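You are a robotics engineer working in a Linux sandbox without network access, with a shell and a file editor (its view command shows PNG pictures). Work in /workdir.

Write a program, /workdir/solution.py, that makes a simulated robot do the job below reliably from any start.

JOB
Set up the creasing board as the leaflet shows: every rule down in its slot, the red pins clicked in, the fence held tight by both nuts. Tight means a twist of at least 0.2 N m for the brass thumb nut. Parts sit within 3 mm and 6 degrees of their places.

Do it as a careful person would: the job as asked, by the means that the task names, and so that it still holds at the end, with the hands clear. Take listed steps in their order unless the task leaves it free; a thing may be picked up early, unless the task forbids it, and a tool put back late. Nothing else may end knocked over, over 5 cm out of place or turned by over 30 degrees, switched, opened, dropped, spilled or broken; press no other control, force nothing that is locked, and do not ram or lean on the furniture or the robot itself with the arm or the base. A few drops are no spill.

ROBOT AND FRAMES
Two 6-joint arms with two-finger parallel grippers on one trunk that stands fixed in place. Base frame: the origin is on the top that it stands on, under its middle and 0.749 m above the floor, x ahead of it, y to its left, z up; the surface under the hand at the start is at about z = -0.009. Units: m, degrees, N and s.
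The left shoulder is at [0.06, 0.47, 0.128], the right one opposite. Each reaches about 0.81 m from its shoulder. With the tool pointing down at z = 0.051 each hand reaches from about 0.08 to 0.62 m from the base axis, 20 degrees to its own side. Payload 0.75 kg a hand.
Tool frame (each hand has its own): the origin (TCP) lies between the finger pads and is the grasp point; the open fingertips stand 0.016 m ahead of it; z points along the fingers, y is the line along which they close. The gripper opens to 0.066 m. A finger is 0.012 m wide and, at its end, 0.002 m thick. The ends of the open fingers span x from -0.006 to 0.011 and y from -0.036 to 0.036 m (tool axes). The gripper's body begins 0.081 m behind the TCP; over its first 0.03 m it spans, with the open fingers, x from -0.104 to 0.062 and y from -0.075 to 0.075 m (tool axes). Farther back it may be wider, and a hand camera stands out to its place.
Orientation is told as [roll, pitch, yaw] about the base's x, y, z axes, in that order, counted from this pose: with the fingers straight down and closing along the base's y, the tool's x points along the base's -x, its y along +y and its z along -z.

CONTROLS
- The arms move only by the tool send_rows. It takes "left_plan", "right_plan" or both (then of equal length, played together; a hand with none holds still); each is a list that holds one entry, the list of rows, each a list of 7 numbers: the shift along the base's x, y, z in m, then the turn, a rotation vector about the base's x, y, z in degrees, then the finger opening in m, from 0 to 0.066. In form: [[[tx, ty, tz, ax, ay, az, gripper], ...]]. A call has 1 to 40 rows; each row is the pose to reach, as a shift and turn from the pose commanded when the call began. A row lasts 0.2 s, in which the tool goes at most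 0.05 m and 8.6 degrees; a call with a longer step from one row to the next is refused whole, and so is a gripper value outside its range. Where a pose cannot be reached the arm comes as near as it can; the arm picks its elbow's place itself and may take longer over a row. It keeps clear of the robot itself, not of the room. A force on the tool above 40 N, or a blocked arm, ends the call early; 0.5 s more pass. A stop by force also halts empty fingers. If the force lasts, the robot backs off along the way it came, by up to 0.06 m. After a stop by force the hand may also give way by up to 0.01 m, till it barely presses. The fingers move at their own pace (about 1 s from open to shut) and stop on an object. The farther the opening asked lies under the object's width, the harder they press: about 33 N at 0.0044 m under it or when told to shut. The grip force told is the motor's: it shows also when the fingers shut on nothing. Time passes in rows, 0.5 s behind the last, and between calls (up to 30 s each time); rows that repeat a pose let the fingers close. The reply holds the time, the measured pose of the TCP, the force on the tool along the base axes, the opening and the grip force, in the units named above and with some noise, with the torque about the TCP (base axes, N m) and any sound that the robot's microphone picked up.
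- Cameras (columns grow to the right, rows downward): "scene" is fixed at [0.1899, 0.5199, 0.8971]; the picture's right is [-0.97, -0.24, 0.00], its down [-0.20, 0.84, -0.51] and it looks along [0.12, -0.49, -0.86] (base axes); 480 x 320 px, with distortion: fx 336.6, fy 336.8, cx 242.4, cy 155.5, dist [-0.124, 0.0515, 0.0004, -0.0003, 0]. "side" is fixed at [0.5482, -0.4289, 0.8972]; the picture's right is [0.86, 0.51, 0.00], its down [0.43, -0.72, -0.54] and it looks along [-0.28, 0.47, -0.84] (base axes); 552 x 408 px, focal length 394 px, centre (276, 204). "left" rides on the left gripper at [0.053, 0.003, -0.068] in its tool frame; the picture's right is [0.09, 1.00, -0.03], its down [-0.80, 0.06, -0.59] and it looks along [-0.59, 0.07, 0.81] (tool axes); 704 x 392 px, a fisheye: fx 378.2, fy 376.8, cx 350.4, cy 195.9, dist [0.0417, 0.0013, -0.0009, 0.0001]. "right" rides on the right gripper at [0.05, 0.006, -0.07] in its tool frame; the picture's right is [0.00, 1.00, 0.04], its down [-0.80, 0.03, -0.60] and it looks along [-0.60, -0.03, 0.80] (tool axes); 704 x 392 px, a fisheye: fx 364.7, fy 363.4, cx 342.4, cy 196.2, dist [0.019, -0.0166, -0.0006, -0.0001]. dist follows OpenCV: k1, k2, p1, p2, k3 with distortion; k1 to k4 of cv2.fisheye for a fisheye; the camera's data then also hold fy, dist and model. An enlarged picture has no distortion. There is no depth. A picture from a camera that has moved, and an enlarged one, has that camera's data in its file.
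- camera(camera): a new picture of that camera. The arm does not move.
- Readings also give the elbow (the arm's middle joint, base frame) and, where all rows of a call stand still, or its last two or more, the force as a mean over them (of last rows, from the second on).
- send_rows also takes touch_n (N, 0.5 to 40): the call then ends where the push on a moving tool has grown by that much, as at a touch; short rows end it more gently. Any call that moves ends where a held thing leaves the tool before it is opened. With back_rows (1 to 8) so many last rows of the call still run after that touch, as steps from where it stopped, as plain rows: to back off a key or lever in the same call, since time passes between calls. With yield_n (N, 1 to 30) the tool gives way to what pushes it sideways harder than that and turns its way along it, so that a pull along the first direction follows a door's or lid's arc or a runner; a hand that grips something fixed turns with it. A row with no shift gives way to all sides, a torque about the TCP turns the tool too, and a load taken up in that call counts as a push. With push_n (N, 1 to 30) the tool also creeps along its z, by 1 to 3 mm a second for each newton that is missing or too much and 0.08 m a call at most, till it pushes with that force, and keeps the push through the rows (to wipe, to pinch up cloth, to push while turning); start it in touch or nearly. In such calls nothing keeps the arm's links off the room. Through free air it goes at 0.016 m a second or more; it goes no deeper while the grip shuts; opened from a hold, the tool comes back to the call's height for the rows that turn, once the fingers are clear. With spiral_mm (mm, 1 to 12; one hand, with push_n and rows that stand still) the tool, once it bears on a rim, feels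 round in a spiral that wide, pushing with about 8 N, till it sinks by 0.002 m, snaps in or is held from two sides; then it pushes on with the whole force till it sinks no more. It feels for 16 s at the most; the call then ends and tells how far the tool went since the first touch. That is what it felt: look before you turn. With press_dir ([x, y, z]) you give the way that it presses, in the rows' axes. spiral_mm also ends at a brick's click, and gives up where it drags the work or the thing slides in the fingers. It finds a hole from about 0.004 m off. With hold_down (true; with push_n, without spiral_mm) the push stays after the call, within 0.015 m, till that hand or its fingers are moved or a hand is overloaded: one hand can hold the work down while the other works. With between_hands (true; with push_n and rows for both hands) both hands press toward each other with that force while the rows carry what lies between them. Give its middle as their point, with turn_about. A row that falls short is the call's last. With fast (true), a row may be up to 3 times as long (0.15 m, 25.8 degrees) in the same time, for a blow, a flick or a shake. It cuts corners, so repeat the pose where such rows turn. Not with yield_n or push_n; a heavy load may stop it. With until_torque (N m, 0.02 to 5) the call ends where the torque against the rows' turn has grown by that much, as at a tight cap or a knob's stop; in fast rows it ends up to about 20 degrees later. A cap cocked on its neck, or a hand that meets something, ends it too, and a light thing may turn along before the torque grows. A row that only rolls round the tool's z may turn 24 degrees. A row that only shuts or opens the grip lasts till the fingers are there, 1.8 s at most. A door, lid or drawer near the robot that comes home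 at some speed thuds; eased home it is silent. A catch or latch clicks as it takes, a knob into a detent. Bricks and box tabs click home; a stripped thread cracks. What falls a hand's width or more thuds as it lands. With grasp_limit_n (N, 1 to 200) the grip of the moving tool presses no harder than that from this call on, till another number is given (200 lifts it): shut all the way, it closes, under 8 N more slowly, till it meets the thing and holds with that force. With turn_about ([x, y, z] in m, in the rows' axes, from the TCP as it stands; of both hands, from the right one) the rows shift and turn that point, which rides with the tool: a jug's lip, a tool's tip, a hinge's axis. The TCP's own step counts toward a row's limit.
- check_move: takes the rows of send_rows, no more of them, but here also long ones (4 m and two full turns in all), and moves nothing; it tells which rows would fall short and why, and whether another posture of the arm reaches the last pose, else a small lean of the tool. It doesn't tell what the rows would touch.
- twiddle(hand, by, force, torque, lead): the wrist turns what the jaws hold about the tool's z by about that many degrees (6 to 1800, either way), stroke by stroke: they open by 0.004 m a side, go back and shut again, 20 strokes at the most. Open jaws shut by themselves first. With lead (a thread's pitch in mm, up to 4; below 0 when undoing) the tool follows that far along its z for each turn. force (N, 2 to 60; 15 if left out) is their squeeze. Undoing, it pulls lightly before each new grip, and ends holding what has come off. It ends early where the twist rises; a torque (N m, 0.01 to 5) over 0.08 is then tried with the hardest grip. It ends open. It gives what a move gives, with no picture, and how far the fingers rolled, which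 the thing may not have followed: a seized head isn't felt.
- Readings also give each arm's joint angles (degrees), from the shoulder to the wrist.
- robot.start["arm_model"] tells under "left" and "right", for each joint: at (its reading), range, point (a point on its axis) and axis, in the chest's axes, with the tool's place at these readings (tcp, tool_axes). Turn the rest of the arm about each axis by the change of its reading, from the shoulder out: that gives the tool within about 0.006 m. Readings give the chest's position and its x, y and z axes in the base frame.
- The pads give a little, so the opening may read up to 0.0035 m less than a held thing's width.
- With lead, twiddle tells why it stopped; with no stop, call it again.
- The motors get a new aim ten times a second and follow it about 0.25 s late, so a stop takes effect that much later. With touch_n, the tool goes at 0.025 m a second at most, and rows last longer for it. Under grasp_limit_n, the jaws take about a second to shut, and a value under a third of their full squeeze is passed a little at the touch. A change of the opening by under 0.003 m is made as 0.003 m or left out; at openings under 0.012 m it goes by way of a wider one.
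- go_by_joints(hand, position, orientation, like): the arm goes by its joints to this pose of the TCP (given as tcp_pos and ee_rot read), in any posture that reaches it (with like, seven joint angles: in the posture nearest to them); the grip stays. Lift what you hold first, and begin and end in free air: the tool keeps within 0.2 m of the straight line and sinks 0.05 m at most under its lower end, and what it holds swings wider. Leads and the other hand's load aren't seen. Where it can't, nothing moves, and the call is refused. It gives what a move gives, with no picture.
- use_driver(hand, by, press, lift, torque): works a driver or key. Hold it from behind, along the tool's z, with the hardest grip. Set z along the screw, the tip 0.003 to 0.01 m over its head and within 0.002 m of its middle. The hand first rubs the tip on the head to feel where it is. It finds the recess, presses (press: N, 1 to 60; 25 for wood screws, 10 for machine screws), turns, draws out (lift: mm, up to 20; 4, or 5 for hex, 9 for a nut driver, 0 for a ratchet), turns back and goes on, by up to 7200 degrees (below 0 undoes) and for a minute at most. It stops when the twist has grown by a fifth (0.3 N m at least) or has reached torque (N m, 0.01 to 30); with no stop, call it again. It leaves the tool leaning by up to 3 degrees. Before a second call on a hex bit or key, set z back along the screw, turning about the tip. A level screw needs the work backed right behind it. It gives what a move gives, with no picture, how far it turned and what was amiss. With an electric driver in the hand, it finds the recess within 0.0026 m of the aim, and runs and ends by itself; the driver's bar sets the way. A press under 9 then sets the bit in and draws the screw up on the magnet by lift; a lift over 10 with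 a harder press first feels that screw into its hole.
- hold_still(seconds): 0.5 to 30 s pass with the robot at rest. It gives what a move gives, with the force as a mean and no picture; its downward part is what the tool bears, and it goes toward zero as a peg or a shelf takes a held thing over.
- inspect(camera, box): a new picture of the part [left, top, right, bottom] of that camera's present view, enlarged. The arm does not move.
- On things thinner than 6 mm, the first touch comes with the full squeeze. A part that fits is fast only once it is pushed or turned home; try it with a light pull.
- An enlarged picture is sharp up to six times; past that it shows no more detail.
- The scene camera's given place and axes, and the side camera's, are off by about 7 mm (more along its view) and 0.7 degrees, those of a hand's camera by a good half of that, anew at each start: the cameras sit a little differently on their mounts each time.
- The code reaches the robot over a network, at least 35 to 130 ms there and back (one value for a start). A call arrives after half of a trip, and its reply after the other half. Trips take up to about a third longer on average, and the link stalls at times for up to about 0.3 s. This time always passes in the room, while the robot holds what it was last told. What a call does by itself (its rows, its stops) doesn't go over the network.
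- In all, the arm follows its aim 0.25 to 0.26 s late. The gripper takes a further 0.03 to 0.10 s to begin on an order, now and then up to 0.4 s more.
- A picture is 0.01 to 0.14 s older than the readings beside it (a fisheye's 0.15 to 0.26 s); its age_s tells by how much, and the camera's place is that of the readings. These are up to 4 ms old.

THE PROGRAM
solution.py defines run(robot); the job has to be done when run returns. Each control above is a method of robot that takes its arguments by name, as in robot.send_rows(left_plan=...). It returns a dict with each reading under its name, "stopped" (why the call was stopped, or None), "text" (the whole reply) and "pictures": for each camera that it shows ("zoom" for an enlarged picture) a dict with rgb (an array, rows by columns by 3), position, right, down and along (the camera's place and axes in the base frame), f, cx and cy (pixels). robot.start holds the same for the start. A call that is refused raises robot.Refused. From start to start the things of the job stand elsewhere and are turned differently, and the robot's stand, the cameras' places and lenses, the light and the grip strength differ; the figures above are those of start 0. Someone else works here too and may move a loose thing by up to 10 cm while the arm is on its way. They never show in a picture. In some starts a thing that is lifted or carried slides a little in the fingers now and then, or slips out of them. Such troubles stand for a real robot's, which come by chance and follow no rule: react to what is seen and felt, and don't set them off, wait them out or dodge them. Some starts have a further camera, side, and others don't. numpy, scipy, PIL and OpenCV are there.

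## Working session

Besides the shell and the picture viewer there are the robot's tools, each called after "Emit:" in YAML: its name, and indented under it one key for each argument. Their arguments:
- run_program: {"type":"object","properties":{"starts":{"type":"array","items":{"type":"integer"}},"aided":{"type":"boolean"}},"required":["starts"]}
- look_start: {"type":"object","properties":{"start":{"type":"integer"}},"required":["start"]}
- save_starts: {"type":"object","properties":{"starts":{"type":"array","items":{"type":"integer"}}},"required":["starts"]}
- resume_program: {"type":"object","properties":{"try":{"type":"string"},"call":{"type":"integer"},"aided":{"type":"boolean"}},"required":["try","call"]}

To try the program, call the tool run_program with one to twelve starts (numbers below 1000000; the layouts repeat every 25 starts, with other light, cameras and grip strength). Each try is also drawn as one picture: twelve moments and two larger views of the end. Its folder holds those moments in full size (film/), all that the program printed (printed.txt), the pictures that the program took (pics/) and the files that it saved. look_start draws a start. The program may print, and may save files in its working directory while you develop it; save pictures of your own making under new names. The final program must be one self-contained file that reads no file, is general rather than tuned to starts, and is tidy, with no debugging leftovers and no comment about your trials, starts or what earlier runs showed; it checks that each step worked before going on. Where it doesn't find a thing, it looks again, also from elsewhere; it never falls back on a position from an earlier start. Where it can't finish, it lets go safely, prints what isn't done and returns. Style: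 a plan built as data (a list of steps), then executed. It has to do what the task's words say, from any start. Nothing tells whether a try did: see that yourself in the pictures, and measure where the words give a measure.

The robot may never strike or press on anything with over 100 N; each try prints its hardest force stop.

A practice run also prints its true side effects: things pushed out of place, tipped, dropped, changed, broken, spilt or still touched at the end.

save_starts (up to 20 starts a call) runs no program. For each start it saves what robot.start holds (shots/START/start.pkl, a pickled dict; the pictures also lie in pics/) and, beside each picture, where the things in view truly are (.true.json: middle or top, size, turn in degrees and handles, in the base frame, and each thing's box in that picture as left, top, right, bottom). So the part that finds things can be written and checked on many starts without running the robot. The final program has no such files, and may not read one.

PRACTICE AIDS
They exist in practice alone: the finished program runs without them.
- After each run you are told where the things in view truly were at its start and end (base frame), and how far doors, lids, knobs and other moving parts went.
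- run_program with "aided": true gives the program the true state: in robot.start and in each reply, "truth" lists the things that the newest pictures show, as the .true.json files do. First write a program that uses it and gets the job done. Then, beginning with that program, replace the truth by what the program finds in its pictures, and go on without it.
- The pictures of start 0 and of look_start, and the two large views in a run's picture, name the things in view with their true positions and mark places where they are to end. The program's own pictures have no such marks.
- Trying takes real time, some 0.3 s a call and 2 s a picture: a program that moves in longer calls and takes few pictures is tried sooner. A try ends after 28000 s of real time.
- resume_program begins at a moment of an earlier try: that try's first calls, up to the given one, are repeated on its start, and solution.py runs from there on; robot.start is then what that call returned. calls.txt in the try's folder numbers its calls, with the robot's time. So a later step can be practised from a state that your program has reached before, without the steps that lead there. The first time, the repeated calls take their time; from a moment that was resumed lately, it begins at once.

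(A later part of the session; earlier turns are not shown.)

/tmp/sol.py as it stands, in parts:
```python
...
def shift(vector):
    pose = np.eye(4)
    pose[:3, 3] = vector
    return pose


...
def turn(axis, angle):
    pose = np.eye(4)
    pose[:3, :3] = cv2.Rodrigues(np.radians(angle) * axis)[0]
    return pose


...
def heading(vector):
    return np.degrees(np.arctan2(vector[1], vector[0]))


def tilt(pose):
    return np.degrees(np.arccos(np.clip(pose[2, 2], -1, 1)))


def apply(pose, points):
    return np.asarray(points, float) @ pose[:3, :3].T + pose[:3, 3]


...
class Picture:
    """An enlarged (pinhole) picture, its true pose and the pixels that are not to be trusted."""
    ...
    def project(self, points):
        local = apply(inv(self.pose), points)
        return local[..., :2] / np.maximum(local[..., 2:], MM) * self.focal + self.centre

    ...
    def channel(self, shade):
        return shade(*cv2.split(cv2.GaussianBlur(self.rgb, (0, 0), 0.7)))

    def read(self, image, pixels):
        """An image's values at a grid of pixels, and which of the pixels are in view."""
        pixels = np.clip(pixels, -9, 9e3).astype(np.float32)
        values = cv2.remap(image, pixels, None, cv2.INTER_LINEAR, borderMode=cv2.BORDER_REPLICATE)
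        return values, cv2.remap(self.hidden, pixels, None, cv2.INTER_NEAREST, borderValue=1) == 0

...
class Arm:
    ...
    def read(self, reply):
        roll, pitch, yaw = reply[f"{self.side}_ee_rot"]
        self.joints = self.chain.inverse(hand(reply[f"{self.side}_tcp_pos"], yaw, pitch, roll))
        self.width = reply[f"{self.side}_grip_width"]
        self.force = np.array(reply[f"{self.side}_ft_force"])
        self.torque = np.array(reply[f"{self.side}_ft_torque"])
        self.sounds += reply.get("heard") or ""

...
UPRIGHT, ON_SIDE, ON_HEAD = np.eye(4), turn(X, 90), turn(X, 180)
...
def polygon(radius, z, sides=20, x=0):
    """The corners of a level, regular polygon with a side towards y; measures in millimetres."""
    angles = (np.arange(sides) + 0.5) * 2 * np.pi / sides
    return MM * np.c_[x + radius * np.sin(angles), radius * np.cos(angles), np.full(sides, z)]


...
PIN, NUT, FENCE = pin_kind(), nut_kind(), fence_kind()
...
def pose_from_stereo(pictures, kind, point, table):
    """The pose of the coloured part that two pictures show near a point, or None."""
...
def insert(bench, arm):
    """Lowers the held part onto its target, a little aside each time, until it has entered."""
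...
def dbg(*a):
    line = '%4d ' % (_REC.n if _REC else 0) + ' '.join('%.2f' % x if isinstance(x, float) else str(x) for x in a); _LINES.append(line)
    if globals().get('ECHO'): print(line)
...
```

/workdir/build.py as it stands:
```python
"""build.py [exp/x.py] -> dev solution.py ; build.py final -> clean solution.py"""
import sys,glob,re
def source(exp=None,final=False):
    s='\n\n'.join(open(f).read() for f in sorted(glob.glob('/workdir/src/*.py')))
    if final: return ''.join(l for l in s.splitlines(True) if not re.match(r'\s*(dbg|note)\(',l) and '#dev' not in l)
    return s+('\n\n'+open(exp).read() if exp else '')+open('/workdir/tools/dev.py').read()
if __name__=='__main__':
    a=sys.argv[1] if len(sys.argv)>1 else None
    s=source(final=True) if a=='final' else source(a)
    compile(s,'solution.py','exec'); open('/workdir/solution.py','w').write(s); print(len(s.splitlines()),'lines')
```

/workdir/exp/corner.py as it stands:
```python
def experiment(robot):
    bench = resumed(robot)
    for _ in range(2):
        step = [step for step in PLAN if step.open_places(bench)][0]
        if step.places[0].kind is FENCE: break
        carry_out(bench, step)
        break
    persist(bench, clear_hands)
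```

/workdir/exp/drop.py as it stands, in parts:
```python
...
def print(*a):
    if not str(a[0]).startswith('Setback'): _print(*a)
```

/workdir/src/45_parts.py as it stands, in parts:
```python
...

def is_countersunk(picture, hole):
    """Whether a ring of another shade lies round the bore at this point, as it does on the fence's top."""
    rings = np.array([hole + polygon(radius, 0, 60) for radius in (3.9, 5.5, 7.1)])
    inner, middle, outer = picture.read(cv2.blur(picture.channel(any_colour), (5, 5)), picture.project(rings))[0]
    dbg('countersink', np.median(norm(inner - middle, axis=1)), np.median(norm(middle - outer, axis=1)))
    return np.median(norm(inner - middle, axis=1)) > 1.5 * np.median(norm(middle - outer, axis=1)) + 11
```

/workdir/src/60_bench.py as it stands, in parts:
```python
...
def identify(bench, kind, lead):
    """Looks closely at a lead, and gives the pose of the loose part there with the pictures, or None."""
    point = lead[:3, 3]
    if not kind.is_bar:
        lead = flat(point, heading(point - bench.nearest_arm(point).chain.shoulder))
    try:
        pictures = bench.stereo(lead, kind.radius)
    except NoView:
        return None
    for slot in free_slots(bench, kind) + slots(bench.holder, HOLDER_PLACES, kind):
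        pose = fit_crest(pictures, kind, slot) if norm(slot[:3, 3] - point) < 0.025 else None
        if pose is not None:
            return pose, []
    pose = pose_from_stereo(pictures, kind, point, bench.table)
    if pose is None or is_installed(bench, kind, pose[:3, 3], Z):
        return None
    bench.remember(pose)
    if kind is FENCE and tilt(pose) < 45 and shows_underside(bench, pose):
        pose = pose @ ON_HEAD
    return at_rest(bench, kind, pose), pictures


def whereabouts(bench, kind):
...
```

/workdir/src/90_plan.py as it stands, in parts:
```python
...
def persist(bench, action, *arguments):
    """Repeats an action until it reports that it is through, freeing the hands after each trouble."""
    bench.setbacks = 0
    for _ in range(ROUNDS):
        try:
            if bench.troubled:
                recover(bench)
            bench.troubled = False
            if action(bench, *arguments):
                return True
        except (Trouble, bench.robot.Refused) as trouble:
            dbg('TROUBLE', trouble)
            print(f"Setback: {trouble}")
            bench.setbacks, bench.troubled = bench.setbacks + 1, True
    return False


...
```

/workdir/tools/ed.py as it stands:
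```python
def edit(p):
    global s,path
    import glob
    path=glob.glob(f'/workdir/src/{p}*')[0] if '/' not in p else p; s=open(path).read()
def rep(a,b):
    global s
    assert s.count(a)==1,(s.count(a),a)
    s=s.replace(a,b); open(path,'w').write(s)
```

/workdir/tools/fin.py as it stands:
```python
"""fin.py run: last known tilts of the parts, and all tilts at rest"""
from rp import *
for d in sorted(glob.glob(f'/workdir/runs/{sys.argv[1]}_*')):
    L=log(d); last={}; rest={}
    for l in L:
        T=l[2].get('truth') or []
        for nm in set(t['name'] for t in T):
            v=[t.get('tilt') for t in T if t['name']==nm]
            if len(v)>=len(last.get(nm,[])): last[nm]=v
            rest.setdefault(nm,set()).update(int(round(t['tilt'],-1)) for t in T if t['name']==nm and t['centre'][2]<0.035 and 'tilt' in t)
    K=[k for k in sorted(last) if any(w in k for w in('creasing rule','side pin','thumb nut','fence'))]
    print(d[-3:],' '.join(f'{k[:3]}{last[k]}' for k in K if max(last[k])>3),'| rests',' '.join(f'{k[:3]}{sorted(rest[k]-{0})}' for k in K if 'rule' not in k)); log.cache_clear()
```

```bash
cd /workdir && grep -v "track" runs/044_start205/dbg.txt | cut -c1-170 | head -60; python3 tools/resume.py exp/corner.py 042_start221 1040
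```

```text
   0 STEP red pin
   2 leads red pin []
   4 leads red pin [(0.25, array([379.16,  27.02,   7.39]))]
   8 stereo red pin [0.82 1.42 1.16 1.14] 0.55 [381.32  14.79  20.56] tilt 89.94
   8 height red pin inf
   8 leg 101.51 left 12 place
   8 DRAG [-20.79 -13.89   0.  ] 12.47
  14    creep 4 [ 1.22  0.98  0.2  -0.08  0.12  0.01] owed 0.00 [ 1.  -1.5  3.5]
  19    creep 6 [ -0.78   1.02 -15.15   0.3    0.35  -0.22] owed 4.75 [ 3.5 -5.7 15.4]
  29    creep 11 [ 0.96  1.13  2.09  0.43 -0.4   1.92] owed 0.00 [-1.2  0.1  2.5]
  30 TROUBLE the red pin was hemmed in
  42 stereo red pin [0.93 1.59 1.13 1.54] 0.70 [373.54   5.52  19.6 ] tilt 90.56
  42 height red pin inf
  42 leg 50.30 left 13 place
  44 hover 49 0.80 [-0.49 -0.06  0.16 -0.08 -0.11 -1.33]
  48    creep 5 [ 0.76  0.79  1.11 -0.08 -0.11 -0.18] owed 0.41 [ 1.  -3.7  3.2]
  54    creep 7 [-0.4   0.19 -0.66  0.02  0.2   0.35] owed 1.38 [-0.4 -1.   4.3]
  55 close 12.20 [ 0.38 -0.12  0.01 -0.21 -0.02 -0.08]
  58 load 12.40 23 0.77 [-0.17  0.28 -0.42  0.41 -0.4  -0.04]
  60 offered 20 0.87 [-0.81 -0.64  0.03 -0.21  0.81  0.01]
  72    creep 12 [-1.19  0.35  0.48 -0.03  0.02  0.23] owed 1.45 [3.4 0.6 4.6]
  73 close 12.40 [ 0.19 -0.06 -1.44  0.21 -0.03  0.07]
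  79 load 12.40 29 0.83 [-0.01 -0.96 -0.62  1.77  0.01 -0.02]
  82    creep 3 [ 0.64  0.57  1.69  0.96 -0.6   0.08] owed 0.00 [8.2 9.  1.3]
  90    creep 9 [-0.66 -0.44 -8.59 -0.6   0.48 -0.16] owed 4.35 [6.3 6.2 8.6]
  90 INSERT red pin 0 4.59
 100 stereo red pin [1.69 0.72 0.98 0.98] 0.78 [431.17  -7.97  29.41] tilt 0.16
 100 height red pin 5.80
 107    creep 5 [-0.18 -0.    0.8   0.11  0.17  0.18] owed 0.31 [ 2.1 -2.4  3.7]
 110    creep 4 [ -0.4    1.41 -11.79   0.38   0.14   0.02] owed 2.51 [ 5.8 -7.1  8.1]
 111    creep 2 [ -0.91   2.01 -11.36   0.62   0.32   0.01] owed 1.57 [  8.  -11.8  10.3]
 118    creep 8 [ -1.21   1.72 -10.66   0.62   0.32   0.01] owed 4.74 [-2.7  3.  14.7]
 120    creep 3 [-1.9   1.22 -9.97  0.41  0.28 -0.02] owed 2.78 [ 4.7 -5.5 18.5]
 121    creep 2 [-1.8   1.12 -9.86  0.48  0.34 -0.02] owed 1.89 [ 5.2 -5.9 19.4]
 125    ! {'heard': 'snap'}
 128    creep 8 [-0.01  0.71 -5.19  0.1   0.18 -0.05] owed 4.12 [-2.7  2.5 24. ]
 129    creep 2 [ 0.09  0.71 -5.19  0.1   0.18 -0.05] owed 2.00 [-7.3  8.5 23.1]
 129 CLICK ['snap', ''] 25
 138 stereo red pin [1.42 0.76 0.73 0.9 ] 0.55 [431.26  -8.53  23.26] tilt 0.62
 138 height red pin -0.34
 144 crest long rule 24.318714 0.70 [ 1.   -2.25 -3.  ]
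 148 crest long rule 26.064646 0.10 [-0.2  -0.75 -1.5 ]
 152 crest medium rule 25.350258 -0.30 [-0.2 -1.5 -1.5]
 156 crest medium rule 21.369165 -0.70 [ 0.2  -2.25 -1.5 ]
 162 crest short rule 29.24216 -1.30 [ 0.2 -1.5 -1.5]
 166 crest short rule 27.578182 -1.10 [ 0.2 -1.5 -1.5]
 170 crest short rule 26.883736 -1.10 [-0.2  -1.5  -0.75]
 174 crest short rule 29.658484 -0.10 [ 0.2  -1.5  -0.75]
 176 cpu 15.19
ok 2161
```

Emit:
resume_program:
  try: "042_start221"
  call: 1040
  aided: true

```text
start 221: the program ran to its end; ended at 1733 s after 370 calls; force stops 0; side effects: none; picture: runs/045_start221/film.png
truly, at the start (base frame, m): creasing board middle [0.379, 0.076, 0.018], turned -94.0 degrees; long creasing rule middle [0.308, 0.335, 0.014], turned 85.0 degrees; long creasing rule middle [0.274, 0.338, 0.014], turned 85.0 degrees; medium creasing rule middle [0.243, 0.371, 0.014], turned 85.0 degrees; medium creasing rule middle [0.204, 0.314, 0.014], turned 85.0 degrees; short creasing rule middle [0.235, 0.282, 0.014], turned 85.0 degrees; short creasing rule middle [0.212, 0.404, 0.014], turned 85.0 degrees; short creasing rule middle [0.176, 0.387, 0.014], turned 85.0 degrees; short creasing rule middle [0.169, 0.307, 0.014], turned 85.0 degrees; blue fence bar middle [0.366, -0.109, 0.004], turned -12.0 degrees; red side pin middle [0.326, -0.156, 0.002], turned 150.0 degrees; brass thumb nut middle [0.145, -0.092, 0.002], turned -171.0 degrees; red side pin middle [0.413, -0.16, 0.002], turned 43.0 degrees; brass thumb nut middle [0.15, -0.285, 0.002], turned 0.0 degrees; slotted rule holder middle [0.24, 0.341, 0.003], turned -95.0 degrees; pin holder middle [0.38, -0.225, 0.004], turned -94.0 degrees
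truly, at the end (base frame, m): creasing board middle [0.379, 0.076, 0.018], turned -94.0 degrees; long creasing rule middle [0.308, 0.08, 0.013], turned 86.0 degrees; long creasing rule middle [0.409, 0.074, 0.013], turned 86.0 degrees; medium creasing rule middle [0.354, 0.002, 0.013], turned -4.0 degrees; medium creasing rule middle [0.364, 0.152, 0.013], turned 177.0 degrees; short creasing rule middle [0.427, -0.003, 0.013], turned -4.0 degrees; short creasing rule middle [0.28, 0.007, 0.013], turned 177.0 degrees; short creasing rule middle [0.289, 0.156, 0.013], turned -4.0 degrees; short creasing rule middle [0.438, 0.147, 0.013], turned 176.0 degrees; blue fence bar middle [0.366, -0.109, 0.004], turned -12.0 degrees; red side pin middle [0.326, -0.156, 0.002], turned 150.0 degrees; brass thumb nut middle [0.145, -0.092, 0.002], turned -171.0 degrees; red side pin middle [0.413, -0.16, 0.002], turned 43.0 degrees; brass thumb nut middle [0.15, -0.285, 0.002], turned 0.0 degrees; pink layer cake middle [0.29, -0.412, 0.018], turned 86.0 degrees; green coconut cake middle [0.226, -0.408, 0.02], turned 86.0 degrees
Setback: the short rule was hemmed in
Setback: the left arm: stopped in row 6 (left hand): the held thing left the tool; the commanded pose is now the measured one
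```

```bash
cd /workdir && grep -v "track\|creep" runs/045_start221/dbg.txt | cut -c1-170 | head -50; cd tools; python3 fin.py 045; cat _n.py
```

```text
   0 STEP short rule
  18 stereo short rule [1.37 0.96 0.91] 0.53 [387.41  22.42  15.02] tilt 88.33
  18 height short rule inf
  18 leg 157.48 left 12 place
  18 DRAG [-13.89  20.79   0.  ] 12.73
  40 TROUBLE the short rule was hemmed in
  52 stereo short rule [1.7  1.66 1.58] 0.74 [374.09  42.71  14.24] tilt 87.34
  52 height short rule inf
  52 leg 78.09 left 9 place
  54 hover 27 0.96 [ 0.37 -0.47 -1.38  0.33  0.04  0.12]
  68 close 22.70 [ 1.44  2.11  3.15 -0.34  0.44 -0.24]
  70 load 22.70 17 0.77 [ 0.68  1.18 -0.51 -0.65 -0.79 -2.96]
  71 BEVEL 1.2587624 1.7680031
  73 load 22.70 18 0.82 [-0.66 -1.77  0.1   0.07 -0.04  3.93]
  74 BEVEL 1.9614531 2.6654394
  75    ! {'heard': 'thud'}
  75    STOP stopped in row 6 (left hand): the held thing left the tool; the commanded pose is now the measured one
  75 TROUBLE the left arm: stopped in row 6 (left hand): the held thing left the tool; the commanded pose is now the measured one
  87 stereo short rule [1.74 1.65 0.97] 0.78 [224.43  -8.39  -2.24] tilt 87.83
  87 height short rule inf
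  87 leg 87.49 right 12 place
  91 hover 23 0.82 [ 0.59  0.63 -0.58 -0.9   0.42 -0.07]
 105 close 22.70 [ 2.48 -4.68  2.52  0.03  0.36  0.64]
 107 load 22.70 16 0.94 [-1.2  -0.87 -0.17  0.16 -0.31 -1.2 ]
 108 BEVEL 1.3240172 1.3796027
 110 load 22.70 17 0.81 [ 0.1   0.17  0.09 -0.14 -0.11  2.66]
 111 BEVEL 3.7331371 1.2644886
 113 load 22.70 17 0.81 [-0.03 -0.18  0.25  0.02  0.15 -0.29]
 115 offered 12 0.86 [ 0.69  0.21  0.05  0.24 -0.38  0.08]
 127 close 0.80 [ 0.15 -0.4  -0.41  0.15 -0.19 -0.25]
 147 INSERT short rule 0 0.12
 157 crest short rule 26.328285 -0.30 [ 0.2  -2.25 -1.5 ]
 157 height short rule 0.00
 163 crest long rule 19.101252 0.10 [ 1.   -0.75 -1.5 ]
 167 crest long rule 20.267897 0.50 [-0.6   0.   -0.75]
 171 crest medium rule 19.918343 0.50 [-0.6  -0.75 -0.75]
 175 crest medium rule 20.731136 0.70 [-0.6  -2.25 -1.5 ]
 179 crest short rule 24.58408 0.10 [-0.6 -1.5 -1.5]
 179 STEP short rule
 185 crest short rule 30.239525 0.10 [ 1.4  -1.5  -0.75]
 185 height short rule inf
 185 leg 1.94 left 0 place
 187 crest short rule 32.768047 -0.70 [1.4 0.  1.5]
 197 close 0.80 [-0.12  0.55 -0.72 -0.21 -0.03 -0.04]
 213 INSERT short rule 0 2.53
 223 crest short rule 23.643427 0.30 [-0.2  -0.75 -0.75]
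 223 height short rule 0.00
 223 STEP short rule
 229 crest short rule 31.029316 -0.50 [-1.8 -1.5 -1.5]
 229 height short rule inf
221 red[90, 90] | rests blu[] bra[] red[90]
"""stereo pairs of nuts with truth -> /tmp/nuts.pkl"""
import rp
from rp import *
out=[]
for d in sorted(glob.glob('/workdir/runs/042_*')+glob.glob('/workdir/runs/037_*')):
    R=Run(d)
    for l in open(d+'/dbg.txt'):
        if 'stereo thumb' in l:
            n=int(l.split()[0]); sc=np.array(l.split('[')[1].split(']')[0].split(),float); P=mm(*map(float,l.split('[')[2].split(']')[0].split()))
            T=[t for k in (n,n-1,n-2,n-3) for t in R.L[k][2].get('truth') or [] if 'thumb' in t['name'] and norm(t['centre']-P)<0.025]
            if sc.max()>1.15 and T:
                ps=[R.pic(n-2),R.pic(n)]
                for p in ps:
                    c=p.project(P).round().astype(int).clip(160,544)-160; p.rgb=p.rgb[c[1]:c[1]+320,c[0]:c[0]+320].copy(); p.hidden=p.hidden[c[1]:c[1]+320,c[0]:c[0]+320].copy(); p.centre=p.centre-c
                out.append(dict(tag=f'{d[-3:]}:{n}',sc=sc,P=P,tilt=T[0]['tilt'],ps=[p.__dict__ for p in ps],table=R.table))
    log.cache_clear()
pickle.dump(out,open('/tmp/nuts.pkl','wb'))
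print(len(out)); print('head',[(o['tag'],o['tilt'],round(o['sc'][0]-o['sc'][1],2)) for o in out if o['tilt']>120]); print('up',np.sort([o['sc'][0]-o['sc'][1] for o in out if o['tilt']<60]))
def mk(d): p=Picture.__new__(Picture); p.__dict__=d; return p
sel=[o for o in out if o['tilt']>120]; sel+=sorted([o for o in out if o['tilt']<60],key=lambda o:o['sc'][0]-o['sc'][1])[:21-len(sel)]
ims=[cv2.putText(crop(mk(o['ps'][0]),o['P'],0.017,190),o['tag'],(3,13),0,0.5,(255,255,0),1) for o in sel]
for r,n in (('203',1056),('204',1200),('221',1906)): ims.append(cv2.resize(img('042_start'+r,n)[152:552,152:552],(190,190),interpolation=cv2.INTER_AREA))
mont(ims,8,'/workdir/v/a.png',1)
```

```bash
cd /workdir/tools && ls -la /tmp/nuts.pkl && cat > _n2.py <<'EOF'
import rp
from rp import *
rp.ECHO=False
D=pickle.load(open('/tmp/nuts.pkl','rb'))
def mk(d): p=Picture.__new__(Picture); p.__dict__=d; return p
res=[]
for o in D:
    ps=[mk(d) for d in o['ps']]
    pose=pose_from_stereo(ps,NUT,o['P'],o['table'])
    o['pose']=pose
pickle.dump(D,open('/tmp/nuts.pkl','wb'))
print([(o['tag'],o['tilt'],None if o['pose'] is None else round(tilt(o['pose']))) for o in D if o['pose'] is None or abs(tilt(o['pose'])-o['tilt'])>20])
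EOF
time python3 _n2.py
```

```text
-rw-r--r-- 1 agent agent 271662398 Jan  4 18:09 /tmp/nuts.pkl
[('204:1492', 151, 29), ('204:1532', 180, 1)]
real	1m32.393s
user	1m26.286s
sys	0m8.117s
```

```bash
cd /workdir/tools && cat > _n3.py <<'EOF'
import rp
from rp import *
rp.ECHO=False
D=pickle.load(open('/tmp/nuts.pkl','rb'))
def mk(d): p=Picture.__new__(Picture); p.__dict__=d; return p
FL=shift(0.004*Z)@ON_HEAD
def wall(picture,pose):
    eye=apply(inv(pose),picture.eye)
    facing=pose@turn(Z,heading(eye))
    arcs=np.array([apply(facing,polygon(r,z,60)[5:25]) for r,z in((6.5,9),(10,7),(12,7))])
    w,f,g=picture.read(cv2.blur(picture.channel(any_colour),(3,3)),picture.project(arcs))[0]
    return np.mean(norm(w-f,axis=1))
out=[]
for o in D:
    ps=[mk(d) for d in o['ps']]; pose=o['pose']
    if 60<tilt(pose)<120: continue
    if tilt(pose)>120: pose=pose@FL
    out.append((o['tilt']>90,np.mean([wall(p,pose) for p in ps]),o['tag']))
print('head',[(round(float(v),1),t) for h,v,t in sorted(out) if h]); print('up',[(round(float(v),1),t) for h,v,t in sorted(out) if not h][-12:])
EOF
python3 _n3.py
```

```text
head [(12.1, '205:1577'), (13.5, '224:1262'), (14.2, '205:1429'), (14.5, '223:1873'), (21.5, '204:1532'), (23.5, '203:1176'), (27.6, '213:2337'), (34.1, '202:1596'), (39.5, '204:1492')]
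up [(4.6, '215:1326'), (4.6, '223:1830'), (4.6, '201:1549'), (4.8, '204:1382'), (5.0, '203:1062'), (5.1, '223:1838'), (5.4, '201:1555'), (5.4, '214:2476'), (5.6, '224:1222'), (5.6, '201:1474'), (5.8, '213:2303'), (5.9, '213:2425')]
```

```bash
cd /workdir/tools && cat > /tmp/e.py <<'EOF'
import sys; sys.path.insert(0,'/workdir/tools')
from ed import *
edit('45')
rep('''def is_countersunk(picture, hole):''','''def shows_boss(pictures, pose):
    """Whether the wall of the boss rises from the upper face of a nut that seemed upright by its outline."""
    contrasts = []
    for picture in pictures:
        facing = pose @ turn(Z, heading(apply(inv(pose), picture.eye)))
        arcs = apply(facing, [polygon(radius, z, 60)[5:25] for radius, z in ((6.5, 9), (10, 7))])
        wall, face = picture.read(cv2.blur(picture.channel(any_colour), (3, 3)), picture.project(arcs))[0]
        contrasts.append(norm(wall - face, axis=1).mean())
    dbg('boss', np.array(contrasts))
    return np.mean(contrasts) > 11


def is_countersunk(picture, hole):''')
edit('60')
rep('''        pose = pose @ ON_HEAD
''','''        pose = pose @ ON_HEAD
    if kind is NUT and tilt(pose) < 45 and shows_boss(pictures, pose):
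        pose = pose @ shift(0.004 * Z) @ ON_HEAD
''')
edit('90')
rep("except (Trouble, bench.robot.Refused) as trouble:\n","except (Trouble, ValueError, cv2.error, bench.robot.Refused) as trouble:\n            dbg(_tb.format_exc()) if not isinstance(trouble, Trouble) else 0  #dev\n")
EOF
python3 /tmp/e.py; cd /workdir; python3 build.py; rm -rf /tmp/nuts.pkl
```

```text
2148 lines
```

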